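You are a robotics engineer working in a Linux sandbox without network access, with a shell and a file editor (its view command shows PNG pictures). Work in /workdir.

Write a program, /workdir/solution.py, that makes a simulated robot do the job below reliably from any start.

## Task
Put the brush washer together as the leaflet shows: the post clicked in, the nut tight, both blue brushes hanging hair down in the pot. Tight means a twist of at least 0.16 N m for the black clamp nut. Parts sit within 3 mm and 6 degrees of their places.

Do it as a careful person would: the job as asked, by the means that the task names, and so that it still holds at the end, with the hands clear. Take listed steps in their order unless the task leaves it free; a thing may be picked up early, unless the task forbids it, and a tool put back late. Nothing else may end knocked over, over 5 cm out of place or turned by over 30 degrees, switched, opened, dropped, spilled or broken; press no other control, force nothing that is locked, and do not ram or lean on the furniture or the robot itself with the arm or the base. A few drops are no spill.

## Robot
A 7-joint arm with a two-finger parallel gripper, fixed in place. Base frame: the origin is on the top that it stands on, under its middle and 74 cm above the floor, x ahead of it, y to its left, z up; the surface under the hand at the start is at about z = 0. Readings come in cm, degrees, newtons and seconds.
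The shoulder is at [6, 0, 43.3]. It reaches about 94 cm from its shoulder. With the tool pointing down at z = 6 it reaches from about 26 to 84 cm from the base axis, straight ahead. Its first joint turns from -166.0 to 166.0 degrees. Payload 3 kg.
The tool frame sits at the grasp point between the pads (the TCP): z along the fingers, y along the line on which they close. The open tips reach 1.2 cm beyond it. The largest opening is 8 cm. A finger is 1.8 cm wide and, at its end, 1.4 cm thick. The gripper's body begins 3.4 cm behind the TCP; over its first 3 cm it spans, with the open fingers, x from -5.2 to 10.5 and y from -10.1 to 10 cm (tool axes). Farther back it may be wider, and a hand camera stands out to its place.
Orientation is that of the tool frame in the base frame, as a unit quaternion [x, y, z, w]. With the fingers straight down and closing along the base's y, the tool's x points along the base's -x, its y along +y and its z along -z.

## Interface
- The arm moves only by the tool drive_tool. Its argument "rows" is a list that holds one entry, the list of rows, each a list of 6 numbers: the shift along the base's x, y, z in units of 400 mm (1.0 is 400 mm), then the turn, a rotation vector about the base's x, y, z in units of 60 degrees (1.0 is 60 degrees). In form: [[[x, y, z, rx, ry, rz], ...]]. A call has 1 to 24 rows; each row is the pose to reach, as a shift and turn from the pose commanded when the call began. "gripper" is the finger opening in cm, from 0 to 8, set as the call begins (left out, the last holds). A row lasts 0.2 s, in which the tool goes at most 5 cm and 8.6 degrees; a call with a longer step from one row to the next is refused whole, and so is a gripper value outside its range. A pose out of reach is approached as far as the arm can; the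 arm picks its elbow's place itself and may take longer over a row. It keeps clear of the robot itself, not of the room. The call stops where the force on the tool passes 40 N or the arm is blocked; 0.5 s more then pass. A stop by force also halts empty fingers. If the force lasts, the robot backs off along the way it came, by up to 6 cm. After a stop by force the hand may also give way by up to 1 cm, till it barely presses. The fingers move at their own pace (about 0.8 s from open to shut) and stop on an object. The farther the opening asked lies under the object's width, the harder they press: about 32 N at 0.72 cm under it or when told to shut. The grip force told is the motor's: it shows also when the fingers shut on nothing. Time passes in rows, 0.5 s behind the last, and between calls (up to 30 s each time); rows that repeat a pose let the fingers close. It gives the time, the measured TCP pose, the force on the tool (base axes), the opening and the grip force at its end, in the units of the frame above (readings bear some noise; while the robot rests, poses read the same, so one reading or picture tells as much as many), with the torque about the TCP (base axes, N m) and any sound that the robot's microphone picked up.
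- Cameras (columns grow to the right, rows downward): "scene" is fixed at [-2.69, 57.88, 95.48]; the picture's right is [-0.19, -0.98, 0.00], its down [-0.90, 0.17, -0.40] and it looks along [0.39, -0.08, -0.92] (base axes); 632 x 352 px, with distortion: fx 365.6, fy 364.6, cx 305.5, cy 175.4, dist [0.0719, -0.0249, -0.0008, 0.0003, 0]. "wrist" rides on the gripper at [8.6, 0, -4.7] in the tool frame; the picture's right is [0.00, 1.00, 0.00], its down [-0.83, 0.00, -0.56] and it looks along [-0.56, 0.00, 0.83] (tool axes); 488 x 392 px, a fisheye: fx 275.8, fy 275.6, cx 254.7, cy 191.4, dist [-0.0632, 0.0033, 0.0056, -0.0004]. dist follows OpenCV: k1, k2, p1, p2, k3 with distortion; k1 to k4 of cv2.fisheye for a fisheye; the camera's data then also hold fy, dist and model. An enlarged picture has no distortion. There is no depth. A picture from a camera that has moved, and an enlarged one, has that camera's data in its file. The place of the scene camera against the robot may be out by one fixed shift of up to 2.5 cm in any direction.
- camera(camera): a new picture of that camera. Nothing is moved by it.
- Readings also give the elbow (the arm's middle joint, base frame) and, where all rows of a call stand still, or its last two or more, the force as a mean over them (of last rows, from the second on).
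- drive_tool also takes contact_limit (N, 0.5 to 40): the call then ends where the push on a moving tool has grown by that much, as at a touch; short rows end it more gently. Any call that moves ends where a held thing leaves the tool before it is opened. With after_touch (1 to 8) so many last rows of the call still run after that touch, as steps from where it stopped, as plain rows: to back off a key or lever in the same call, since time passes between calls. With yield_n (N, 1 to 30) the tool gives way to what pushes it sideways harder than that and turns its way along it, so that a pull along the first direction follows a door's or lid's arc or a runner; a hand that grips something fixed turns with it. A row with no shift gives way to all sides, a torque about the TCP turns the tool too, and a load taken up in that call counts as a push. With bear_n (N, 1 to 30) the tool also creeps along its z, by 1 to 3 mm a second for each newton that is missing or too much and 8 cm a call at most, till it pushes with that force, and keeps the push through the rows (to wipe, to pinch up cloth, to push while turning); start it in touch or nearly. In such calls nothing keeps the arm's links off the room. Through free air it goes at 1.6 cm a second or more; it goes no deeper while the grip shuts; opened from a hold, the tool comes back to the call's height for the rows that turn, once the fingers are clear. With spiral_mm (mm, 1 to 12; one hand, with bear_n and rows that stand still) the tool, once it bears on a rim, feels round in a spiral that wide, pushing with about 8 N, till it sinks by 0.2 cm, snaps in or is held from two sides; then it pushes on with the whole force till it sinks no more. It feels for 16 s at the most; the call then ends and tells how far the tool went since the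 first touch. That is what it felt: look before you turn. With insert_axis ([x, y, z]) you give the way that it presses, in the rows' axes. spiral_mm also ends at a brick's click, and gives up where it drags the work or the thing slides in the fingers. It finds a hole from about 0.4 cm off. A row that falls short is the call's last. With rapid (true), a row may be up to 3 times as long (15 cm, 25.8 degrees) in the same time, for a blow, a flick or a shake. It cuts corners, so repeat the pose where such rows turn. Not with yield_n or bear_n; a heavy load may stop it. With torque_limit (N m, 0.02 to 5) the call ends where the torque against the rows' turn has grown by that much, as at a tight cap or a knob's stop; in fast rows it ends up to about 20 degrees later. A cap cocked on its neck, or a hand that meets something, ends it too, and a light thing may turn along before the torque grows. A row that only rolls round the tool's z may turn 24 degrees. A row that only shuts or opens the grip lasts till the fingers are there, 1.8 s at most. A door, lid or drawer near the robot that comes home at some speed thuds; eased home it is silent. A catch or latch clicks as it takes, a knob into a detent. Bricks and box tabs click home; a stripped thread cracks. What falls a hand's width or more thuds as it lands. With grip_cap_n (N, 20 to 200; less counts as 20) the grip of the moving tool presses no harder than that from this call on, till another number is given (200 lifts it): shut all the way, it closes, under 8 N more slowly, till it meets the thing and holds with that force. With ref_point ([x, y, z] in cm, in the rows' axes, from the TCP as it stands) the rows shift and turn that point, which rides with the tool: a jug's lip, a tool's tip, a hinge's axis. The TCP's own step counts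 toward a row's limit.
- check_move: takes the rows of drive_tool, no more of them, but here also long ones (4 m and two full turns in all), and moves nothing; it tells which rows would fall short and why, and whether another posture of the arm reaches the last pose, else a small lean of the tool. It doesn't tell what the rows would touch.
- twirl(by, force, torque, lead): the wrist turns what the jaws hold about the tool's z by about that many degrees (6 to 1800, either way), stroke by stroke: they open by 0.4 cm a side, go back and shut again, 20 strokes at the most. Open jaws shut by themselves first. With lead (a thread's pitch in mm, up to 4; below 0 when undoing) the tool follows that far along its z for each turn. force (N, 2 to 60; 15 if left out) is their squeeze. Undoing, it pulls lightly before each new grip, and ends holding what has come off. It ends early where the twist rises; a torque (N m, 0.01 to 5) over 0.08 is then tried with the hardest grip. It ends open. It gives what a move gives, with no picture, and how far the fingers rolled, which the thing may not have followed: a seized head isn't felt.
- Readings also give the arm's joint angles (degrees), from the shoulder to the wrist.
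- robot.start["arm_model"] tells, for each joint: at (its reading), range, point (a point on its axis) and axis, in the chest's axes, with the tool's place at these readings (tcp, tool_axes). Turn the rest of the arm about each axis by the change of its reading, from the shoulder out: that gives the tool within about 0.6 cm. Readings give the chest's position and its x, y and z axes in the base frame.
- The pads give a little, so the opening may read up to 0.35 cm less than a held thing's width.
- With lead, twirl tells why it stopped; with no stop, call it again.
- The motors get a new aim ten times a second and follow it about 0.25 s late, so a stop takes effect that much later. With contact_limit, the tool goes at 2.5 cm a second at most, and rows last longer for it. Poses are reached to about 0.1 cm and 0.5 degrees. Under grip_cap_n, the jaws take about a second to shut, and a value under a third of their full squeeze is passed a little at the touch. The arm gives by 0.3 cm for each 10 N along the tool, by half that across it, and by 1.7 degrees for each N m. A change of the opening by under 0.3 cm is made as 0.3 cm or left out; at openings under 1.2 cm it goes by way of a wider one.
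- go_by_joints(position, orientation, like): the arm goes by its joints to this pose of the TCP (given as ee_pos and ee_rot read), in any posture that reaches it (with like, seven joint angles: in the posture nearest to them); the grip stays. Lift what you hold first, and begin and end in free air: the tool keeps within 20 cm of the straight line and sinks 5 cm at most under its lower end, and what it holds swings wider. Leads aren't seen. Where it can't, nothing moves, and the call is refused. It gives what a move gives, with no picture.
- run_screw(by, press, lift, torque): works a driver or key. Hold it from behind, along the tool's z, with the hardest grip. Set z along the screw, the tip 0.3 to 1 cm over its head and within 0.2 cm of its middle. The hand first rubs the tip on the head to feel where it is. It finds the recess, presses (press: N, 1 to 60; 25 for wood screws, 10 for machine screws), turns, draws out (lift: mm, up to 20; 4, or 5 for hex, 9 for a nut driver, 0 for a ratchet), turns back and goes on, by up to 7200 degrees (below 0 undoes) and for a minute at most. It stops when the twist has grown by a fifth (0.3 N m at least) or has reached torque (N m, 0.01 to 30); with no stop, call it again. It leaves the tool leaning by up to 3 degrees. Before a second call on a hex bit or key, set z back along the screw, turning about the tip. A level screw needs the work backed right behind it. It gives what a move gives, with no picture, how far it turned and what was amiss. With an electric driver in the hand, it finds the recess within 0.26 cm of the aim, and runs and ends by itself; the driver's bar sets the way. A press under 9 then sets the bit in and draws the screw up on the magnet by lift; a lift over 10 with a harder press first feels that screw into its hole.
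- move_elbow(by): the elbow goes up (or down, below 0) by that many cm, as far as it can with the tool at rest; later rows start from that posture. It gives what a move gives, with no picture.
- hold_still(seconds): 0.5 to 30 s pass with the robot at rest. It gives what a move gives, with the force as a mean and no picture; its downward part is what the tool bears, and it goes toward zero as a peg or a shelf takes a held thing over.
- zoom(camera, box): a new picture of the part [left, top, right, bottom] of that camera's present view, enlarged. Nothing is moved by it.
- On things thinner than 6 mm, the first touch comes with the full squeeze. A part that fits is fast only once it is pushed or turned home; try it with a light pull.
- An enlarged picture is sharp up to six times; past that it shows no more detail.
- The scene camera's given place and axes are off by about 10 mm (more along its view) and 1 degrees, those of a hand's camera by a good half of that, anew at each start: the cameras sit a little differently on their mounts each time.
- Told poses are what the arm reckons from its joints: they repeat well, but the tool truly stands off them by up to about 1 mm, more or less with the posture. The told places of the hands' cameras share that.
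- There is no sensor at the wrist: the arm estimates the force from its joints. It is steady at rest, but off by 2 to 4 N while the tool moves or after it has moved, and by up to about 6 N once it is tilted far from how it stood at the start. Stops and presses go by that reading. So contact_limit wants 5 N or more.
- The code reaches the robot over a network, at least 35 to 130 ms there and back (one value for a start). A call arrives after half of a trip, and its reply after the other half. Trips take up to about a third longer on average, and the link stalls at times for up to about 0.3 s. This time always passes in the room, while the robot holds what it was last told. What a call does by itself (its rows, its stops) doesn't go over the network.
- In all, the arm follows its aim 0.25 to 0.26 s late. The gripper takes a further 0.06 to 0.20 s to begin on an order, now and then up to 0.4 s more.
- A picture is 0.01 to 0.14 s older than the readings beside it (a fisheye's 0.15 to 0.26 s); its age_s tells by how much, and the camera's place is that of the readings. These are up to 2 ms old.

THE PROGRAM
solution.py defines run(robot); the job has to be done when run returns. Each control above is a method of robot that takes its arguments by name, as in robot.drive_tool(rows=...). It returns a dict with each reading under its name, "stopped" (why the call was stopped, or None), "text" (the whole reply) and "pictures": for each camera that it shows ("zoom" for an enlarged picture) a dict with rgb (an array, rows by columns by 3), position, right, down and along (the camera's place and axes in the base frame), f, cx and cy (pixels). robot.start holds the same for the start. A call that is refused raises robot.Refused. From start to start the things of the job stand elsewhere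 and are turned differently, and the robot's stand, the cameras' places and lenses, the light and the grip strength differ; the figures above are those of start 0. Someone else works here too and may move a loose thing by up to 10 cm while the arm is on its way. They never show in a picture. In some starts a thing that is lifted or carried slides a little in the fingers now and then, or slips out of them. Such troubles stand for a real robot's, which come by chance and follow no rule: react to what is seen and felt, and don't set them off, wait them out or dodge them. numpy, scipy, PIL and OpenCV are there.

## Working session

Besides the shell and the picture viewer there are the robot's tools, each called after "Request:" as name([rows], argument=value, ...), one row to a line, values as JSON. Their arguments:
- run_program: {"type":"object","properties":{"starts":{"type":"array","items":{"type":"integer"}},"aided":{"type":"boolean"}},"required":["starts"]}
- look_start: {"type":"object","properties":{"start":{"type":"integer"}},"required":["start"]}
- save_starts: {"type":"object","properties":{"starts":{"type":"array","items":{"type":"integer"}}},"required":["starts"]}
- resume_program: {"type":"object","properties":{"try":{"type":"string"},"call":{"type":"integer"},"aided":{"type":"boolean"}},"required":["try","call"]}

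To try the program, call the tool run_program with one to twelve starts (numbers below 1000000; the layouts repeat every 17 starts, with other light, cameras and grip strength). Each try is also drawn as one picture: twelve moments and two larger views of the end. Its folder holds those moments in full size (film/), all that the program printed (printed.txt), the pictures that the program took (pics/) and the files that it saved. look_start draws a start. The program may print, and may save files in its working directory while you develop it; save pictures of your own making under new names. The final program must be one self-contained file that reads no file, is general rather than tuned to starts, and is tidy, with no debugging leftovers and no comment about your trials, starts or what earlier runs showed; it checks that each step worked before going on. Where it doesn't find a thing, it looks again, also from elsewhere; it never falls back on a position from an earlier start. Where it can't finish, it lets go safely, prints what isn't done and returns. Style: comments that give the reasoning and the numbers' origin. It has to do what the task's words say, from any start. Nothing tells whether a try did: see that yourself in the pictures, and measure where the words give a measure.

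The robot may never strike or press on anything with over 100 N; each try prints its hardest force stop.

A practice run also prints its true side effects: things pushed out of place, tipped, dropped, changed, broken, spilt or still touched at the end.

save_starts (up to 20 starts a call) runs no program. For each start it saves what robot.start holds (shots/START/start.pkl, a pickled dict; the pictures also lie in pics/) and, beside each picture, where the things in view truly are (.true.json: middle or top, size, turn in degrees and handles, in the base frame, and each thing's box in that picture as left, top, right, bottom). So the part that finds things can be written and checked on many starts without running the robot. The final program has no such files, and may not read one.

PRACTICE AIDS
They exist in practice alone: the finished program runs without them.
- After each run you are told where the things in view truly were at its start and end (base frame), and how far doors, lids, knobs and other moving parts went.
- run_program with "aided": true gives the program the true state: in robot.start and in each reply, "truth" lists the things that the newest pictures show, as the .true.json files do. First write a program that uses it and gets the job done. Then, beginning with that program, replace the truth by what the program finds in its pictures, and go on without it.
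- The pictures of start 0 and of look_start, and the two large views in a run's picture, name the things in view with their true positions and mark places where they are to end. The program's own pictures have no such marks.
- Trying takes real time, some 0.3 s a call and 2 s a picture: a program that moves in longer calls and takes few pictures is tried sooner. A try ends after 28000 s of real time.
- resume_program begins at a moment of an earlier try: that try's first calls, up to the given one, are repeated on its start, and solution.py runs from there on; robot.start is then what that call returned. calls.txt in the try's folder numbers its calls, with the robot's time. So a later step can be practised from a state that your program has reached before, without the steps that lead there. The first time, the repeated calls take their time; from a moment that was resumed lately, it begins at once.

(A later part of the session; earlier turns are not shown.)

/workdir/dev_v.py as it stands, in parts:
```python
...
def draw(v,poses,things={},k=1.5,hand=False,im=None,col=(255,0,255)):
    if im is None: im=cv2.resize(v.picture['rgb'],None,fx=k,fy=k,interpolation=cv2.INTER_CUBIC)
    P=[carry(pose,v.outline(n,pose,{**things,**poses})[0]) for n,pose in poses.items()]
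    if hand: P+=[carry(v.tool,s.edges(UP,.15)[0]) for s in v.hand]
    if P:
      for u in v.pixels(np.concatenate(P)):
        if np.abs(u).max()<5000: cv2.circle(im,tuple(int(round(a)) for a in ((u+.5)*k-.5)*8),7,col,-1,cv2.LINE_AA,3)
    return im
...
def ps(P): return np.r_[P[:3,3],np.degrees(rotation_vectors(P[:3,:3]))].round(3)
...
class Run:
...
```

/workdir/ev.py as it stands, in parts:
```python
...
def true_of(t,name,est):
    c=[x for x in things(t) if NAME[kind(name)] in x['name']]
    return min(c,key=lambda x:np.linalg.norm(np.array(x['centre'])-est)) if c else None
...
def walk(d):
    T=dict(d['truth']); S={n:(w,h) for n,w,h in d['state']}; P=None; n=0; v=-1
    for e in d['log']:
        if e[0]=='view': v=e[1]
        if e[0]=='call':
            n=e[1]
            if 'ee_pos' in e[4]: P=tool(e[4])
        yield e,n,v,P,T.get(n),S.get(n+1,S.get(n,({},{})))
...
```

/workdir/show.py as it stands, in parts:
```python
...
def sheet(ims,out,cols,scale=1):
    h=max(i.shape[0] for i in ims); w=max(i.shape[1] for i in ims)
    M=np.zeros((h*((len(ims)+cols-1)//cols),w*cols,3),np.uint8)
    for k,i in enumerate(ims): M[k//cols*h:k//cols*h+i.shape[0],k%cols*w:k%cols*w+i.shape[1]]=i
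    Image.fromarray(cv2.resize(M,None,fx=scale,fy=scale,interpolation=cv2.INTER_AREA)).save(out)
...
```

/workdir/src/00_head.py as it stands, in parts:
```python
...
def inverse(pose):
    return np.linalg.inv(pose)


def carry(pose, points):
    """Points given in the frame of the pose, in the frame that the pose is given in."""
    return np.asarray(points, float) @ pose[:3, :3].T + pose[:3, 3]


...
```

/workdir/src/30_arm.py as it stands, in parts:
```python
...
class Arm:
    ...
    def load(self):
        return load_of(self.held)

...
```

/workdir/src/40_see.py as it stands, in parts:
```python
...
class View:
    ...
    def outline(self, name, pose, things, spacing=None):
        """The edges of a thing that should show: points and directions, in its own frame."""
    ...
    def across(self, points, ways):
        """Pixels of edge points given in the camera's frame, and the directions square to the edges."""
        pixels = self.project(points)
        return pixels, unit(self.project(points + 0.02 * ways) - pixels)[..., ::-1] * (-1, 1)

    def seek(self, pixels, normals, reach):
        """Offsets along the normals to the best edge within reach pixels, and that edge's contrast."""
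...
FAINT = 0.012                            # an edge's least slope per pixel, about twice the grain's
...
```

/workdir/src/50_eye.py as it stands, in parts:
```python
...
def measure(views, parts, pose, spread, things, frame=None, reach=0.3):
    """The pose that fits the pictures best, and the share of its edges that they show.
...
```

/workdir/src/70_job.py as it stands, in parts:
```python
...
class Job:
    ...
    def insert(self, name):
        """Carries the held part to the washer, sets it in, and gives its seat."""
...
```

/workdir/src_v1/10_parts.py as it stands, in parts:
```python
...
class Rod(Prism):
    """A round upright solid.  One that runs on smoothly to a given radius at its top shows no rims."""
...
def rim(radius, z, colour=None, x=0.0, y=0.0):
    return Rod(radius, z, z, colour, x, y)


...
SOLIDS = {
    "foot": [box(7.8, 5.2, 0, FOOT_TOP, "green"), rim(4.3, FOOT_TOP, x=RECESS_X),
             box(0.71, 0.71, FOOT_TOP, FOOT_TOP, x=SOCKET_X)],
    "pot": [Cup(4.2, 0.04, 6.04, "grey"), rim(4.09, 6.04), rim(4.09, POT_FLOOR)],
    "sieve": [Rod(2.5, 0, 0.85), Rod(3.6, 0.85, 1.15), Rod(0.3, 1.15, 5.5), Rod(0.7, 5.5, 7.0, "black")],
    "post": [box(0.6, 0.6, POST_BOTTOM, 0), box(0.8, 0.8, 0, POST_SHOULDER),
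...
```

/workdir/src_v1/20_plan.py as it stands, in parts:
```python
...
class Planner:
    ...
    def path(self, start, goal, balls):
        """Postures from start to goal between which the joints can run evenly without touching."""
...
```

```bash
cd /workdir && cat dev_log.py dev_run_job.py dev_v.py mk.sh; echo ------; cat tmp/t15.py; echo -----; cat tmp/refine.py; echo ----; cat tmp/t16.py; echo; cat ev.py; ls runs | tail -30
```

```text
# ---------------------------------------------------------------- development log
import pickle, time, traceback, sys
LOG = []; TRUTH = []; STATE = []
def ps(P): return np.r_[P[:3,3],np.degrees(rotation_vectors(P[:3,:3]))].round(2).tolist()
class Tap:
    def __init__(s, r): s.r=r; s.start=r.start; s.Refused=r.Refused; s.n=0; s.job=None
    def __getattr__(s, k):
        f=getattr(s.r,k)
        def g(**kw):
            o=f(**kw); s.n+=1
            if 'truth' in o: TRUTH.append((s.n,o['truth']))
            LOG.append(('call',s.n,k,{a:b for a,b in kw.items() if a!='rows'},{a:b for a,b in o.items() if a not in('pictures','truth')}))
            if s.job: STATE.append((s.n,dict(s.job.world),dict(s.job.arm.held)))
            return o
        return g
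VIEWS=[]
_vi=View.__init__
def _v(self,picture,tool,mount,width):
    _vi(self,picture,tool,mount,width)
    if sys._getframe(1).f_code.co_name=="would_see": return
    self.id=len(VIEWS); VIEWS.append(({**picture,'rgb':cv2.imencode('.png',picture['rgb'])[1]},tool,width,None)); LOG.append(('view',self.id))
View.__init__=_v
_me=measure
def measure(views,parts,pose,spread,things,frame=None,reach=0.3):
    o=_me(views,parts,pose,spread,things,frame,reach); LOG.append(('measure',[v.id for v in views],dict(parts),pose,np.array(spread),dict(things),frame,reach,o)); return o
_se=search
def search(parts,resting,views,world,screens,middle,reach,grain=0.5,spins=True):
    o=_se(parts,resting,views,world,screens,middle,reach,grain,spins); LOG.append(('search',[v.id for v in views],dict(parts),resting,dict(screens),middle,reach,grain,spins,o)); return o
def say(*a): LOG.append(('say',' '.join(str(x) for x in a)))
def dump(eye,world): pickle.dump(dict(log=LOG,views=VIEWS,truth=TRUTH,state=STATE,mount=eye.mount,told=eye.told,world=dict(world),table=world.table),open('log.pkl','wb'))
def run(robot):
    robot=Tap(robot); job=Job(robot); robot.job=job
    try: job.assemble()
    except Exception as e: say(traceback.format_exc()); print(repr(e))
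    dump(job.eye,job.world); print(len(job.mounted)-1,'mounted')
import pickle,glob,sys
for f in sorted(glob.glob('/workdir/src/*.py')): exec(compile(open(f).read(),f,'exec'))
from show import sheet
np.set_printoptions(precision=3,suppress=True,linewidth=200)
RM=Rotation.from_matrix(np.c_[[0,1,0],[-.8273,0,-.5617],[-.5617,0,.8273]]).as_matrix()
M0=shift(8.58,0,-4.75); M0[:3,:3]=RM
def views_of(L,mount):
    out=[]; last=None
    for n,p,r in L:
        if p['rgb'].shape[1]!=488: out.append(None); continue
        if 'dist' in p or last is None or np.abs(last[:3,3]-r['ee_pos']).max()>0.02:
            last=shift(*r['ee_pos']); last[:3,:3]=Rotation.from_matrix(np.c_[p['right'],p['down'],p['along']]).as_matrix()@RM.T
        out.append(View(p,last,mount,r['width']))
    return out
def draw(v,poses,things={},k=1.5,hand=False,im=None,col=(255,0,255)):
    if im is None: im=cv2.resize(v.picture['rgb'],None,fx=k,fy=k,interpolation=cv2.INTER_CUBIC)
    P=[carry(pose,v.outline(n,pose,{**things,**poses})[0]) for n,pose in poses.items()]
    if hand: P+=[carry(v.tool,s.edges(UP,.15)[0]) for s in v.hand]
    if P:
      for u in v.pixels(np.concatenate(P)):
        if np.abs(u).max()<5000: cv2.circle(im,tuple(int(round(a)) for a in ((u+.5)*k-.5)*8),7,col,-1,cv2.LINE_AA,3)
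    return im
def load(r): return pickle.load(open(glob.glob(f'/workdir/runs/{r}*')[0]+'/log.pkl','rb'))
def ps(P): return np.r_[P[:3,3],np.degrees(rotation_vectors(P[:3,:3]))].round(3)
class Lazy:
    def __init__(s,R): s.R=R; s.c={}
    def __len__(s): return len(s.R.views)
    def __getitem__(s,i):
        if i not in s.c:
            p,t,w,h=s.R.views[i]
            if p['rgb'].ndim<3: p={**p,'rgb':cv2.imdecode(p['rgb'],1)}
            s.c[i]=View(p,t,s.R.mount,w)
        return s.c[i]
class Run:
    def __init__(s,r):
        d=load(r); s.__dict__.update(d); s.V=Lazy(s)
        s.w=World(); s.w.update(s.world); s.w.table=s.table
cd /workdir; cat src/*.py dev_log.py ${1:-dev_run_job.py} > solution.py; python -m pyflakes solution.py 2>/dev/null | head; python -c "import ast;ast.parse(open('/workdir/solution.py').read())"
------
import sys; sys.path.insert(0,'.')
from ev import *
import time, dev_v
def seen_hold(views,name,hold,bias,first,others):
    how=HANDLING[kind(name)]; tool=views[0].tool; parts={name:bias@hold}; views=views[-1:]
    frame=tool@turn(y=np.degrees(np.arctan2(-tool[2,0],-tool[2,2])))
    br=kind(name)=='brush'
    if first:
        pose,share=measure(views,parts,tool,(.1,.1,.1,.5,.7,.7),others,tool,.2); return inverse(tool)@pose@parts[name],share,share
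    def fitted(x,z,sw):
        return measure(views,parts,frame@shift(x,0,z)@turn(y=sw)@inverse(frame)@tool,(.15 if br else .02,.03,.2,.4,how.swing/3,.4),others,frame,.2)
    kept=fitted(0,0,0)
    sw=(0,-how.swing/2,how.swing/2,-how.swing,how.swing) if how.swing>2 else (0,)
    best=kept
    if kept[1]<SK:
        best=likelier(kept,max((fitted(x,z,s) for x in ((0,-.35,.35) if br else (0,)) for z in (0,.35,.7,1.05) for s in (sw[:3] if br else sw)),key=lambda r:r[1]))
    return inverse(tool)@best[0]@parts[name],best[1],kept[1]
SK=.8
for r in sorted(glob.glob('runs/'+sys.argv[1])):
    R=Run(r.split('/')[1]); d=R.__dict__; print('#',r); first=False
    for e,n,v,P,t,(w,h) in walk(d):
        if e[0]=='measure': m=e
        if e[0]=='say' and e[1].startswith('width'): first=True
        if e[0]=='say' and e[1].startswith('hold') and any(k in e[1] for k in sys.argv[2:]):
            name=list(m[2])[0]; views=[R.V[i] for i in m[1]]; t0=time.time()
            if first: hold=m[2][name]; bias=np.eye(4)
            seen,sh,ks=seen_hold(views,name,hold,bias,first,{k:p for k,p in w.items() if k not in('unknown','wall','rest',name)})
            if first: bias=seen@inverse(hold); o='BIAS'+f(ps(bias))
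            seen=inverse(bias)@seen; pts=load_of({name:np.eye(4)})[:,:3]; dd=np.linalg.norm(carry(seen,pts)-carry(hold,pts),axis=1).max()
            if not first: o='d %.2f slip%s'%(dd,f(ps(seen@inverse(hold))[[0,2,4]]))
            est=carry(P@seen,MID[kind(name)]); x=true_of(t,name,est)
            if dd>.15: hold=seen; o+=' ADOPT'
            first=False
            print(n,name[:7],'%.2f %.2f'%(ks,sh),o,'err',x and f((P[:3,:3].T@(est-x['centre']))),'t %.1f'%tilt(P@seen),x and x['tilt'],'%.1fs'%(time.time()-t0))
-----
import sys; sys.path.insert(0,'.')
from ev import *
import dev_v
def hs(width):
    fingers = [box(half_x, (outer - inner) / 2, back, front, y=side * (width + inner + outer) / 2) for side in (-1, 1)
               for half_x, inner, outer, back, front in ((1.0, -0.05, 1.5, -1.3, 1.3), (1.1, 0.5, 3.0, -3.4, -0.6))]
    return fingers + [box(2.0, 10.2, -12, -3.4)]
dev_v.hand_solids=hs
K=sys.argv[1]
MOD={'nut':(lambda r,z0,rt,rh,zt:[Rod(.7,0,z0),Rod(r,z0,zt,to=rt),Rod(r,z0,z0),Rod(rt,zt,zt,'black'),Rod(rh,zt,zt)],[1.38,.45,1.31,.32,1.3],[.02,.04,.02,.015,0]),
 'pot':(lambda r,ri,zt,rf,zf,zb,rb:[Cup(r,zb,zt,'grey'),Rod(ri,zt,zt),Rod(rf,zf,zf)],[4.2,4.0,6.0,4.0,.4,0.0,4.2],[.03,.03,.04,.05,.08,.04,0]),
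 'brush':(lambda rs,rc,zc,z3,z5,re,ze,zf,rf,zh,zb,rb,z0:[Rod(rs,zf,z0,'blue'),Rod(rc,z0,zc,'black',to=rc),Rod(rc,z0,z0),Rod(rc,zc,z3,to=.42),Rod(.42,z3,z3),Rod(rs,z3,z5,'blue',to=rs),Rod(rs,z5,ze,'blue',to=re),Rod(re,ze,ze),Rod(rf,zh,zf,to=rs),Rod(rf,zh,zh),Rod(rb,zb,zh,'brown',to=rf),Rod(.03,-8.5,zb,'brown',to=rb)],
    [.39,.7,2.4,3.0,5.5,.2,8.4,-3.9,.3,-6.1,-6.75,.37,0.],[.01,.015,.1,.08,.3,.015,.06,.06,.02,.06,.12,.02,0])}
mk,th,st=MOD[K]; th=np.array(th); cases=[]
for r in sorted(glob.glob('runs/015_*'))+['runs/009_start1']:
    R=Run(r.split('/')[1]); L=[e for e in R.log if e[0] in('measure','say')]
    for i,e in enumerate(L):
        if e[0]=='say' and e[1].startswith('near '+K):
            m=L[i-2]; cases.append(([R.V[j] for j in m[1]],m[2],m[8][0].copy(),m[5],R.table)); c=cases[-1]
            if K!='brush': c[2][2,3]=R.table; c[2][:3,:3]=np.eye(3)
print(len(cases))
def score(th,show=False):
    SOLIDS[K]=mk(*th); tot=[]
    for V,parts,pose,things,tz in cases:
        p,sh=measure(V,parts,pose,(.2,.2,.03 if K!='brush' else .1,.1,.1,1),things,reach=.12); s=[]; name=list(parts)[0]
        for v in V:
            pts,ways=v.outline(name,p,things)
            if len(pts)<5: continue
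            F=inverse(v.camera)@p; q=carry(F,pts); px,nr=v.across(q,ways@F[:3,:3].T); per=v.picture['f']/np.linalg.norm(q,axis=1)
            o,c=v.seek(px,nr,max(2,.1*np.median(per))); s.append(np.mean(np.clip(c/FAINT-.7,0,1.5)/1.5*np.exp(-(o/np.maximum(.03*per,.8))**2)))
        tot.append(np.mean(s))
        if show: print('   ',round(sh,2),round(tot[-1],2),ps(inverse(pose)@p))
    return np.mean(tot)
best=score(th); print(best)
for sweep in range(3):
    for i in np.flatnonzero(st):
        for sg in (1,-1):
            moved=False
            while True:
                t=th.copy(); t[i]+=sg*st[i]*(1,.6,.4)[sweep]; s=score(t)
                if s>best+1e-4: best,th,moved=s,t,True
                else: break
            if moved: break
    print(round(best,3),th,flush=True)
score(th,True)
----
import sys; sys.path.insert(0,'.')
from ev import *
ims=[]
for r,ids in (('016_start2',(30,32,48)),('016_start7',(30,32,48))):
    R=Run(r); last={}
    for e,n,v,P,t,_ in walk(R.__dict__):
        if e[0]=='view' and v in ids:
            x=true_of(t,'sieve',0); V=R.V[v]; pose=shift(*x['centre'])@shift(z=-3.5); s=1.3*488/V.size[0]
            im=cv2.resize(V.picture['rgb'],None,fx=s,fy=s,interpolation=cv2.INTER_CUBIC)
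            ims.append(draw(V,{'sieve':pose},{},s,im=im)[:634]); print(x)
sheet(ims,'tmp/a.png',3)

# ev.py RUN [keys]: says with the true error of the held part (tool frame) and of the foot
import sys; sys.path.insert(0,'.')
from dev_v import *
NAME={'pot':'rinsing pot','sieve':'sieve','post':'post','hanger':'hanger','nut':'nut','brush':'wash brush','foot':'washer foot','block':'block'}
MID={'pot':(0,0,3),'sieve':(0,0,3.5),'post':(0,0,5.3),'hanger':(4.05,0,.5),'nut':(0,0,.65),'brush':(0,0,0),'foot':(0,0,.9),'block':(0,0,1)}
def things(t): return (t['things'] if isinstance(t,dict) else t) or []
def true_of(t,name,est):
    c=[x for x in things(t) if NAME[kind(name)] in x['name']]
    return min(c,key=lambda x:np.linalg.norm(np.array(x['centre'])-est)) if c else None
def tool(o):
    P=shift(*o['ee_pos']); P[:3,:3]=Rotation.from_quat(o['ee_rot']).as_matrix(); return P
def f(a): return '('+' '.join('%.2f'%x for x in a)+')'
def walk(d):
    T=dict(d['truth']); S={n:(w,h) for n,w,h in d['state']}; P=None; n=0; v=-1
    for e in d['log']:
        if e[0]=='view': v=e[1]
        if e[0]=='call':
            n=e[1]
            if 'ee_pos' in e[4]: P=tool(e[4])
        yield e,n,v,P,T.get(n),S.get(n+1,S.get(n,({},{})))
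if __name__=='__main__':
  for r in sorted(glob.glob('/workdir/runs/'+sys.argv[1])):
    d=pickle.load(open(r+'/log.pkl','rb')); print('#',r.split('/')[-1],'table %.2f'%d['table']); keys=sys.argv[2:]; lo,hi=0,1e9
    if keys and keys[0][0].isdigit(): lo,hi=map(int,keys.pop(0).split('-'))
    for e,n,v,P,t,(w,h) in walk(d):
        if e[0]=='say' and lo<=n<=hi and (not keys or any(e[1].startswith(k) for k in keys)):
            o=''
            for name,hold in h.items():
                est=carry(P@hold,MID[kind(name)]); x=true_of(t,name,est)
                if x: o+=' H'+f(P[:3,:3].T@(est-x['centre']))+' t%d'%x['tilt']
            if 'foot' in w and e[1][:4] in('foot','lowe'):
                x=true_of(t,'foot',0)
                if x: o+=' F'+f(np.r_[(w['foot'][:3,3]-x['centre'])[:2],(heading(w['foot'])-x['yaw']+90)%180-90])
            print(n,f'v{v}',re.sub(r'(?<=\d),','',e[1][:150]) if (re:=__import__('re')) else '',o)
007_start5
007_start6
007_start7
007_start8
008_start10
008_start11
008_start13
008_start14
008_start15
008_start16
008_start29
008_start9
009_start1
010_start1
011_start1
012_start1
013_start1
014_start1
015_start1
015_start2
015_start3
015_start4
015_start6
015_start7
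016_start16
016_start2
016_start29
016_start3
016_start6
016_start7
```

View /workdir/start0/pics/000_scene.png

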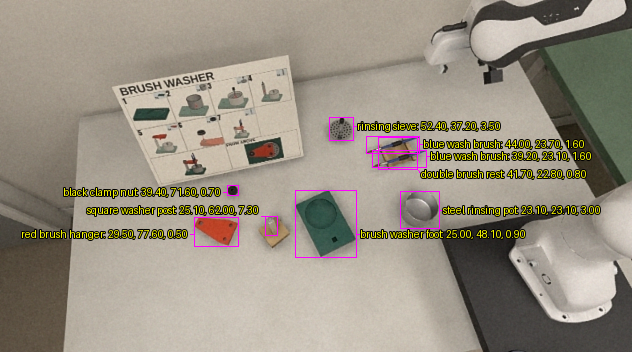

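```bash
cd /workdir && cat > tmp/t17.py <<'E'
import sys; sys.path.insert(0,'.')
from ev import *
ims=[]
for r in ['016_start2','016_start16','016_start29']:
    R=Run(r); L=[e for e in R.log if e[0] in('measure','say')]
    for i,e in enumerate(L):
        if e[0]=='say' and e[1].startswith('near sieve'):
            m=L[i-2]; print(r,m[1],e[1])
            for j in m[1]:
                V=R.V[j]
                if 'dist' in V.picture and j!=m[1][-1]: continue
                s=1.3*488/V.size[0]
                ims.append(cv2.resize(V.picture['rgb'],None,fx=s,fy=s,interpolation=cv2.INTER_CUBIC)[:634])
            break
sheet(ims,'tmp/a.png',3)
E
python tmp/t17.py; cat shots/0/pics/*scene*.true.json | python -c "
import json,sys
d=json.load(sys.stdin)
for t in (d['things'] if isinstance(d,dict) else d):
    if 'sieve' in t['name']: print(t)"
```

```text
016_start2 [29, 30, 31, 32] near sieve 0.65 0.59 [0.03, 0.01, -0.03, -0.02, 0.03, 0.01]
016_start16 [34, 35, 36, 37] near sieve 0.6 0.59 [-0.06, -0.01, 0.05, -0.0, -0.16, -0.05]
016_start29 [29, 30, 31, 32] near sieve 0.83 0.78 [-0.01, 0.0, 0.1, -0.16, -0.27, -0.03]
{'name': 'rinsing sieve', 'centre': [52.4, 37.2, 3.5], 'size': [7.2, 7.2, 7.0], 'yaw': -28.0, 'tilt': 0, 'foot_top_z': [0.0, 7.0], 'box': [329, 117, 353, 140]}
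```

View /workdir/tmp/a.png

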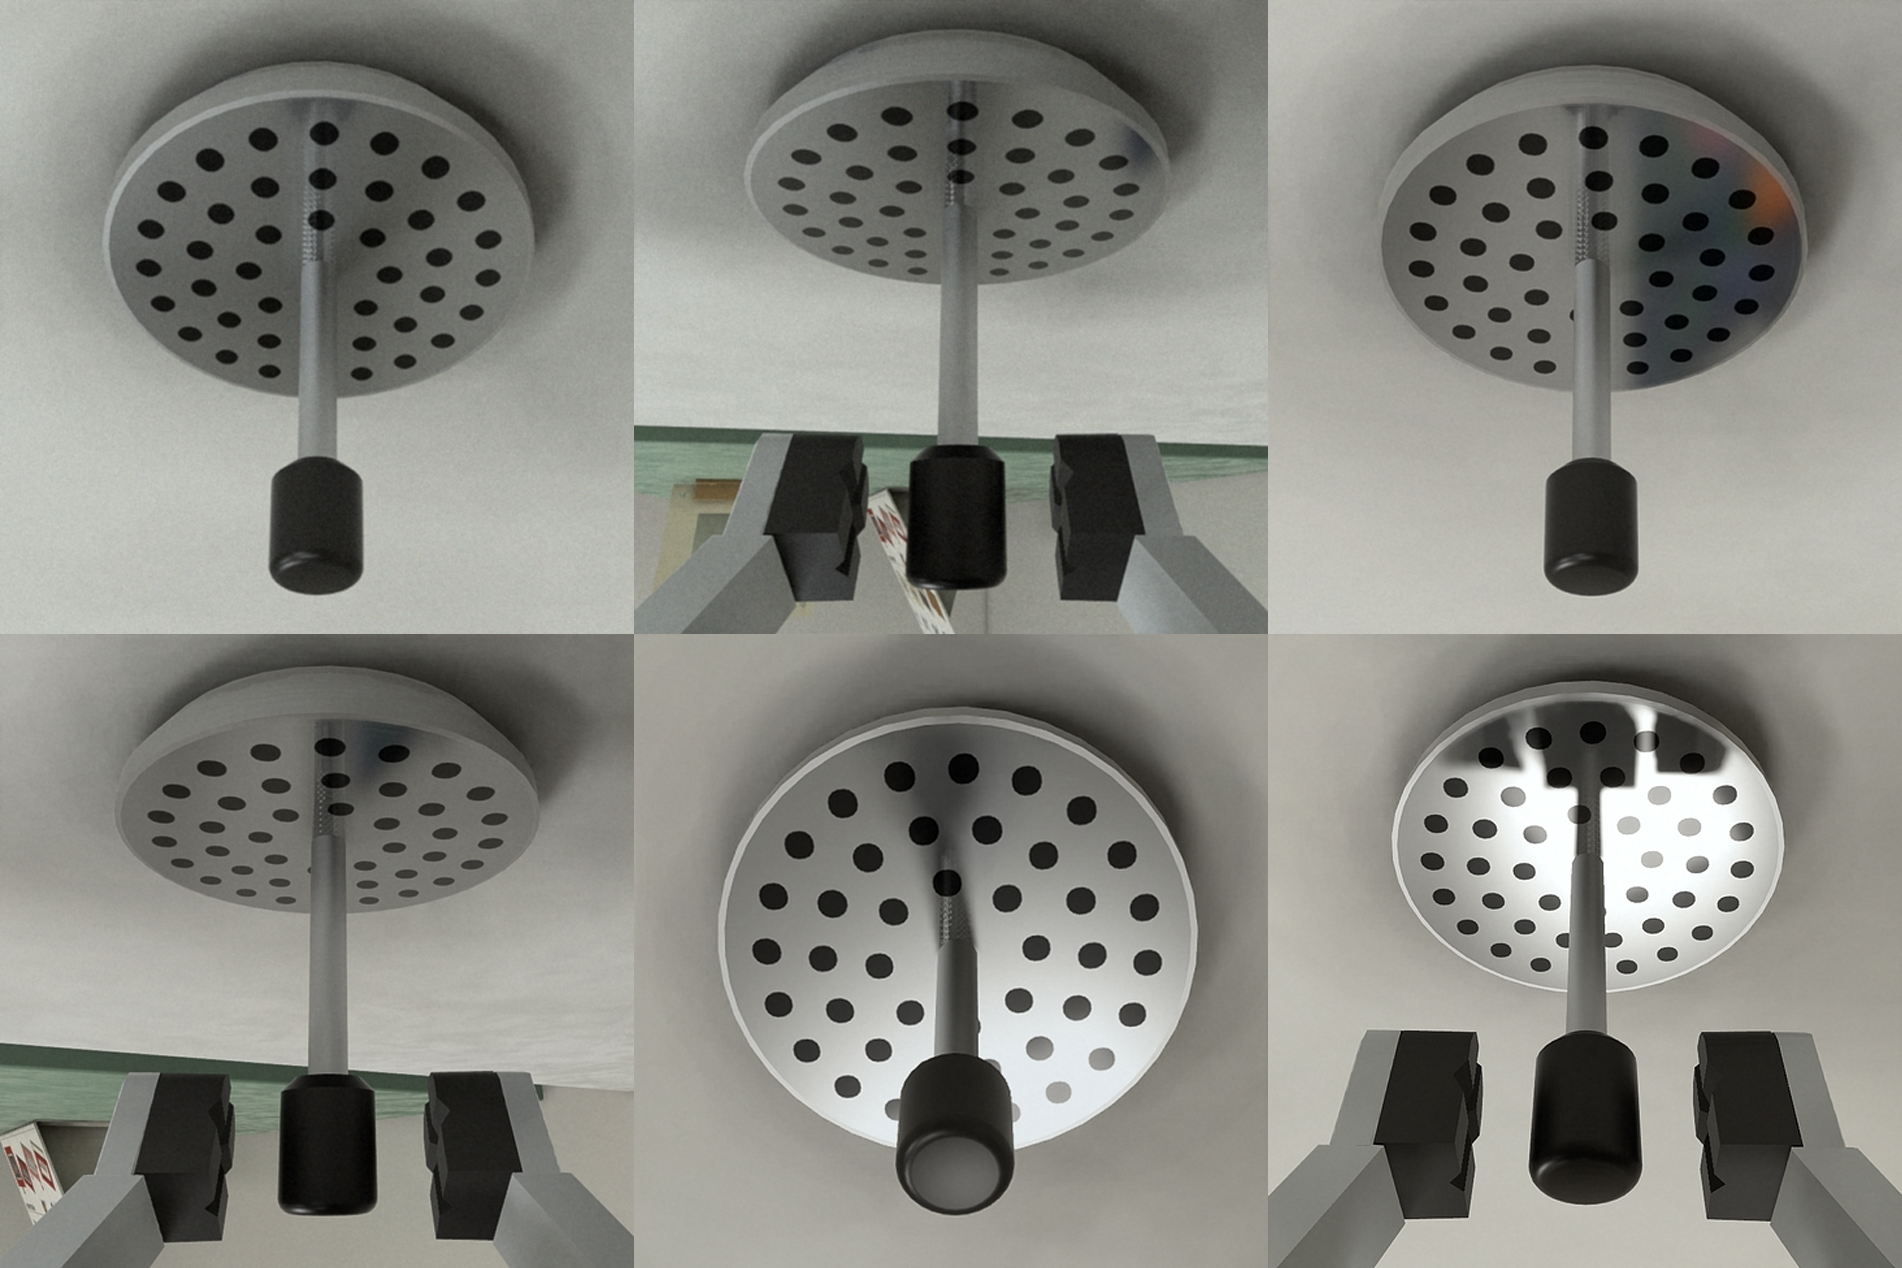

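```bash
cd /workdir && cat > tmp/refine2.py <<'E'
import sys; sys.path.insert(0,'.')
from ev import *
K='sieve'
def mk(rb,zb,r,z1,z2,ri,z3,rs,zk0,rk0,zk1,rk,zk2,rt,zt):
    return [rim(rb,zb),Rod(rb,zb,z1,to=r),Rod(r,z1,z2,to=r),rim(r,z2),Rod(r,z2,z3,to=ri),rim(ri,z3),Rod(rs,z3,zk0,to=rs),rim(rk0,zk0),Rod(rk0,zk0,zk1,to=rk),Rod(rk,zk1,zk2,'black',to=rk),Rod(rk,zk2,zt,to=rt),rim(rt,zt)]
th=np.array([3.0,0.02,3.6,1.0,1.15,3.48,1.25,.3,5.2,.5,5.45,.7,6.7,.64,6.92])
st=np.array([.08,.04,.02,.08,.05,.03,.04,.015,.06,.04,.06,.015,.08,.03,.04])
cases=[]
for r in sorted(glob.glob('runs/01[56]_*')):
    R=Run(r.split('/')[1]); L=[]
    for e,n,v,P,t,_ in walk(R.__dict__):
        if e[0] in('measure','say'): L.append(e)
        if e[0]=='say' and e[1].startswith('near '+K):
            m=L[-3]; x=true_of(t,'sieve',0)
            if x is None or abs(x['centre'][2]-3.5)>.05: continue
            cases.append(([R.V[j] for j in m[1]],m[2],m[8][0].copy(),m[5],R.table,x['centre'],r)); c=cases[-1]
            c[2][2,3]=R.table; c[2][:3,:3]=np.eye(3); c[2][:2,3]=x['centre'][:2]
print(len(cases))
def score(th,show=False):
    SOLIDS[K]=mk(*th); tot=[]
    for V,parts,pose,things,tz,cen,r in cases:
        p,sh=measure(V,parts,pose,(.2,.2,.05,.1,.1,1),things,reach=.2); s=[]; name=list(parts)[0]
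        for v in V:
            pts,ways=v.outline(name,p,things)
            if len(pts)<5: continue
            F=inverse(v.camera)@p; q=carry(F,pts); px,nr=v.across(q,ways@F[:3,:3].T); per=v.picture['f']/np.linalg.norm(q,axis=1)
            o,c=v.seek(px,nr,max(2,.1*np.median(per))); s.append(np.mean(np.clip(c/FAINT-.5,0,1.5)/1.5*np.exp(-(o/np.maximum(.03*per,.8))**2)))
        tot.append(np.mean(s))
        if show: print('   ',r,round(sh,2),round(tot[-1],2),ps(inverse(pose)@p))
    return np.mean(tot)
if __name__=='__main__':
  best=score(th); print(best)
  for sweep in range(3):
    for i in np.flatnonzero(st):
        for sg in (1,-1):
            moved=False
            while True:
                t=th.copy(); t[i]+=sg*st[i]*(1,.6,.4)[sweep]; s=score(t)
                if s>best+1e-4: best,th,moved=s,t,True
                else: break
            if moved: break
    print(round(best,3),th,flush=True)
  score(th,True)
  ims=[]
  for V,parts,pose,things,tz,cen,r in cases[-6:]:
    p,sh=measure(V,parts,pose,(.2,.2,.05,.1,.1,1),things,reach=.2); v=V[-1]; s=1.3*488/v.size[0]
    ims.append(draw(v,{'sieve':p},{},s,im=cv2.resize(v.picture['rgb'],None,fx=s,fy=s,interpolation=cv2.INTER_CUBIC))[:634])
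  sheet(ims,'tmp/a.png',3)
E
time python tmp/refine2.py
```

```text
11
0.4629463827911051
0.559 [3.08  0.02  3.62  0.84  1.2   3.48  1.29  0.3   5.26  0.5   5.51  0.685 7.1   0.64  6.92 ]
0.591 [3.08  0.044 3.596 0.792 1.23  3.48  1.29  0.3   5.26  0.476 5.474 0.685 7.052 0.64  6.92 ]
0.597 [3.08  0.044 3.588 0.792 1.25  3.48  1.306 0.3   5.26  0.46  5.474 0.685 7.052 0.64  6.92 ]
    runs/015_start1 0.74 0.55 [ 0.023  0.015  0.152 -0.039 -0.083 -0.01 ]
    runs/015_start2 0.86 0.71 [-0.072 -0.003  0.085  0.05   0.05  -0.037]
    runs/015_start3 0.54 0.47 [-0.017  0.023  0.085 -0.075 -0.044 -0.014]
    runs/015_start4 0.84 0.72 [ 0.046 -0.009  0.119  0.059  0.001 -0.006]
    runs/015_start6 0.46 0.41 [ 0.004 -0.023  0.135  0.038  0.051  0.002]
    runs/016_start16 0.75 0.61 [-0.089 -0.068  0.116 -0.072 -0.002  0.002]
    runs/016_start16 0.79 0.64 [-0.102 -0.019  0.115 -0.007 -0.047 -0.02 ]
    runs/016_start2 0.85 0.7 [-0.109 -0.024  0.136  0.05   0.088 -0.085]
    runs/016_start29 0.89 0.74 [-0.012  0.017  0.142  0.002 -0.097  0.004]
    runs/016_start3 0.74 0.58 [ 0.018  0.004  0.089 -0.061 -0.003 -0.004]
    runs/016_start7 0.52 0.45 [-0.013  0.029  0.16   0.058 -0.049 -0.018]
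real	4m40.684s
user	4m39.348s
sys	0m0.711s
```

View /workdir/tmp/a.png

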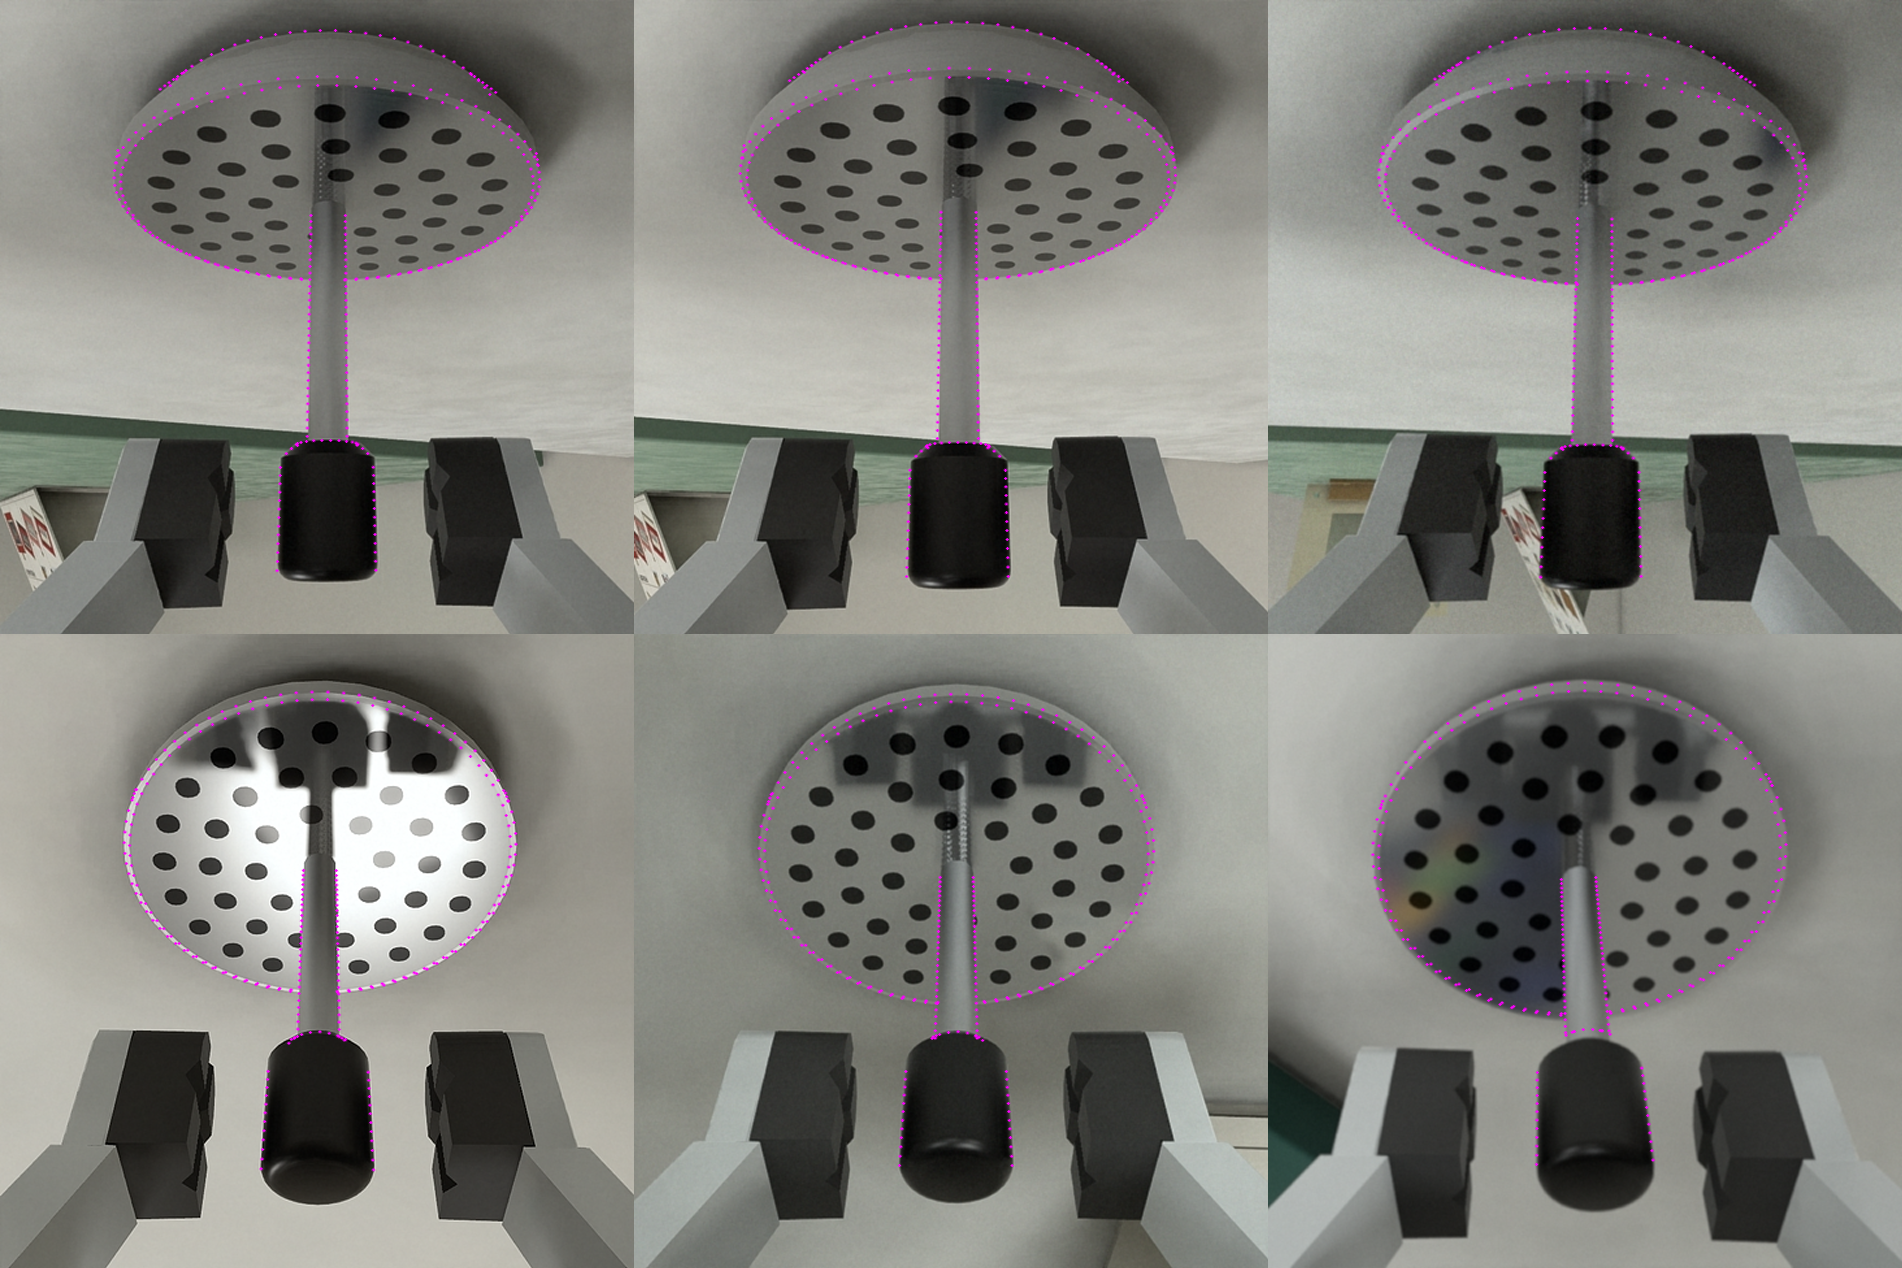

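```bash
cd /workdir && python - <<'E'
s=open('tmp/refine2.py').read()
s=s.replace("return [rim(rb,zb),Rod(rb,zb,z1,to=r),Rod(r,z1,z2,to=r),rim(r,z2),Rod(r,z2,z3,to=ri),rim(ri,z3),Rod(rs,z3,zk0,to=rs),rim(rk0,zk0),Rod(rk0,zk0,zk1,to=rk),Rod(rk,zk1,zk2,'black',to=rk),Rod(rk,zk2,zt,to=rt),rim(rt,zt)]",
"return [Rod(rb,zb,z1),Rod(r,z1,z2),rim(ri,z3),Rod(rs,z3,zk0,to=rs),rim(rk0,zk0),Rod(rk0,zk0,zk1,to=rk),Rod(rk,zk1,zt-.02,'black',to=rk),rim(rt,zt)]")
s=s.replace("th=np.array([3.0,0.02,3.6,1.0,1.15,3.48,1.25,.3,5.2,.5,5.45,.7,6.7,.64,6.92])","th=np.array([3.1,0.1,3.6,1.08,1.32,3.48,1.4,.3,5.4,.46,5.6,.69,6.7,.65,6.96])")
s=s.replace("st=np.array([.08,.04,.02,.08,.05,.03,.04,.015,.06,.04,.06,.015,.08,.03,.04])","st=np.array([.04,.04,0,.05,.03,.02,0,0,.04,.03,.04,.01,0,.02,.03])")
s=s.replace("range(3)","range(2)")
open('tmp/refine2.py','w').write(s)
E
time python tmp/refine2.py
```

```text
11
0.5278505466832669
0.593 [3.02 0.1  3.6  0.98 1.35 3.48 1.4  0.3  5.36 0.46 5.56 0.69 6.7  0.69 7.05]
0.597 [3.044 0.1   3.6   0.98  1.35  3.48  1.4   0.3   5.36  0.478 5.56  0.69  6.7   0.678 7.05 ]
    runs/015_start1 0.73 0.55 [ 0.024  0.029  0.052  0.076 -0.167 -0.009]
    runs/015_start2 0.8 0.65 [-0.074 -0.008 -0.009 -0.003  0.036 -0.016]
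    runs/015_start3 0.77 0.62 [ 0.063 -0.023 -0.016 -0.044  0.024 -0.006]
    runs/015_start4 0.81 0.68 [0.053 0.003 0.005 0.031 0.006 0.016]
    runs/015_start6 0.69 0.55 [-0.022 -0.     0.125 -0.002  0.098 -0.001]
    runs/016_start16 0.69 0.55 [-0.08  -0.065  0.014 -0.06   0.013  0.   ]
    runs/016_start16 0.74 0.57 [-0.108 -0.023  0.022  0.006  0.018 -0.   ]
    runs/016_start2 0.79 0.64 [-0.103 -0.022  0.033  0.029  0.039 -0.014]
    runs/016_start29 0.88 0.73 [-0.     0.008  0.023  0.01  -0.047  0.003]
    runs/016_start3 0.76 0.6 [ 0.032 -0.002 -0.014 -0.055 -0.001 -0.005]
    runs/016_start7 0.52 0.43 [-0.009  0.035  0.109  0.082 -0.052 -0.012]
real	3m6.388s
user	3m5.807s
sys	0m0.389s
```

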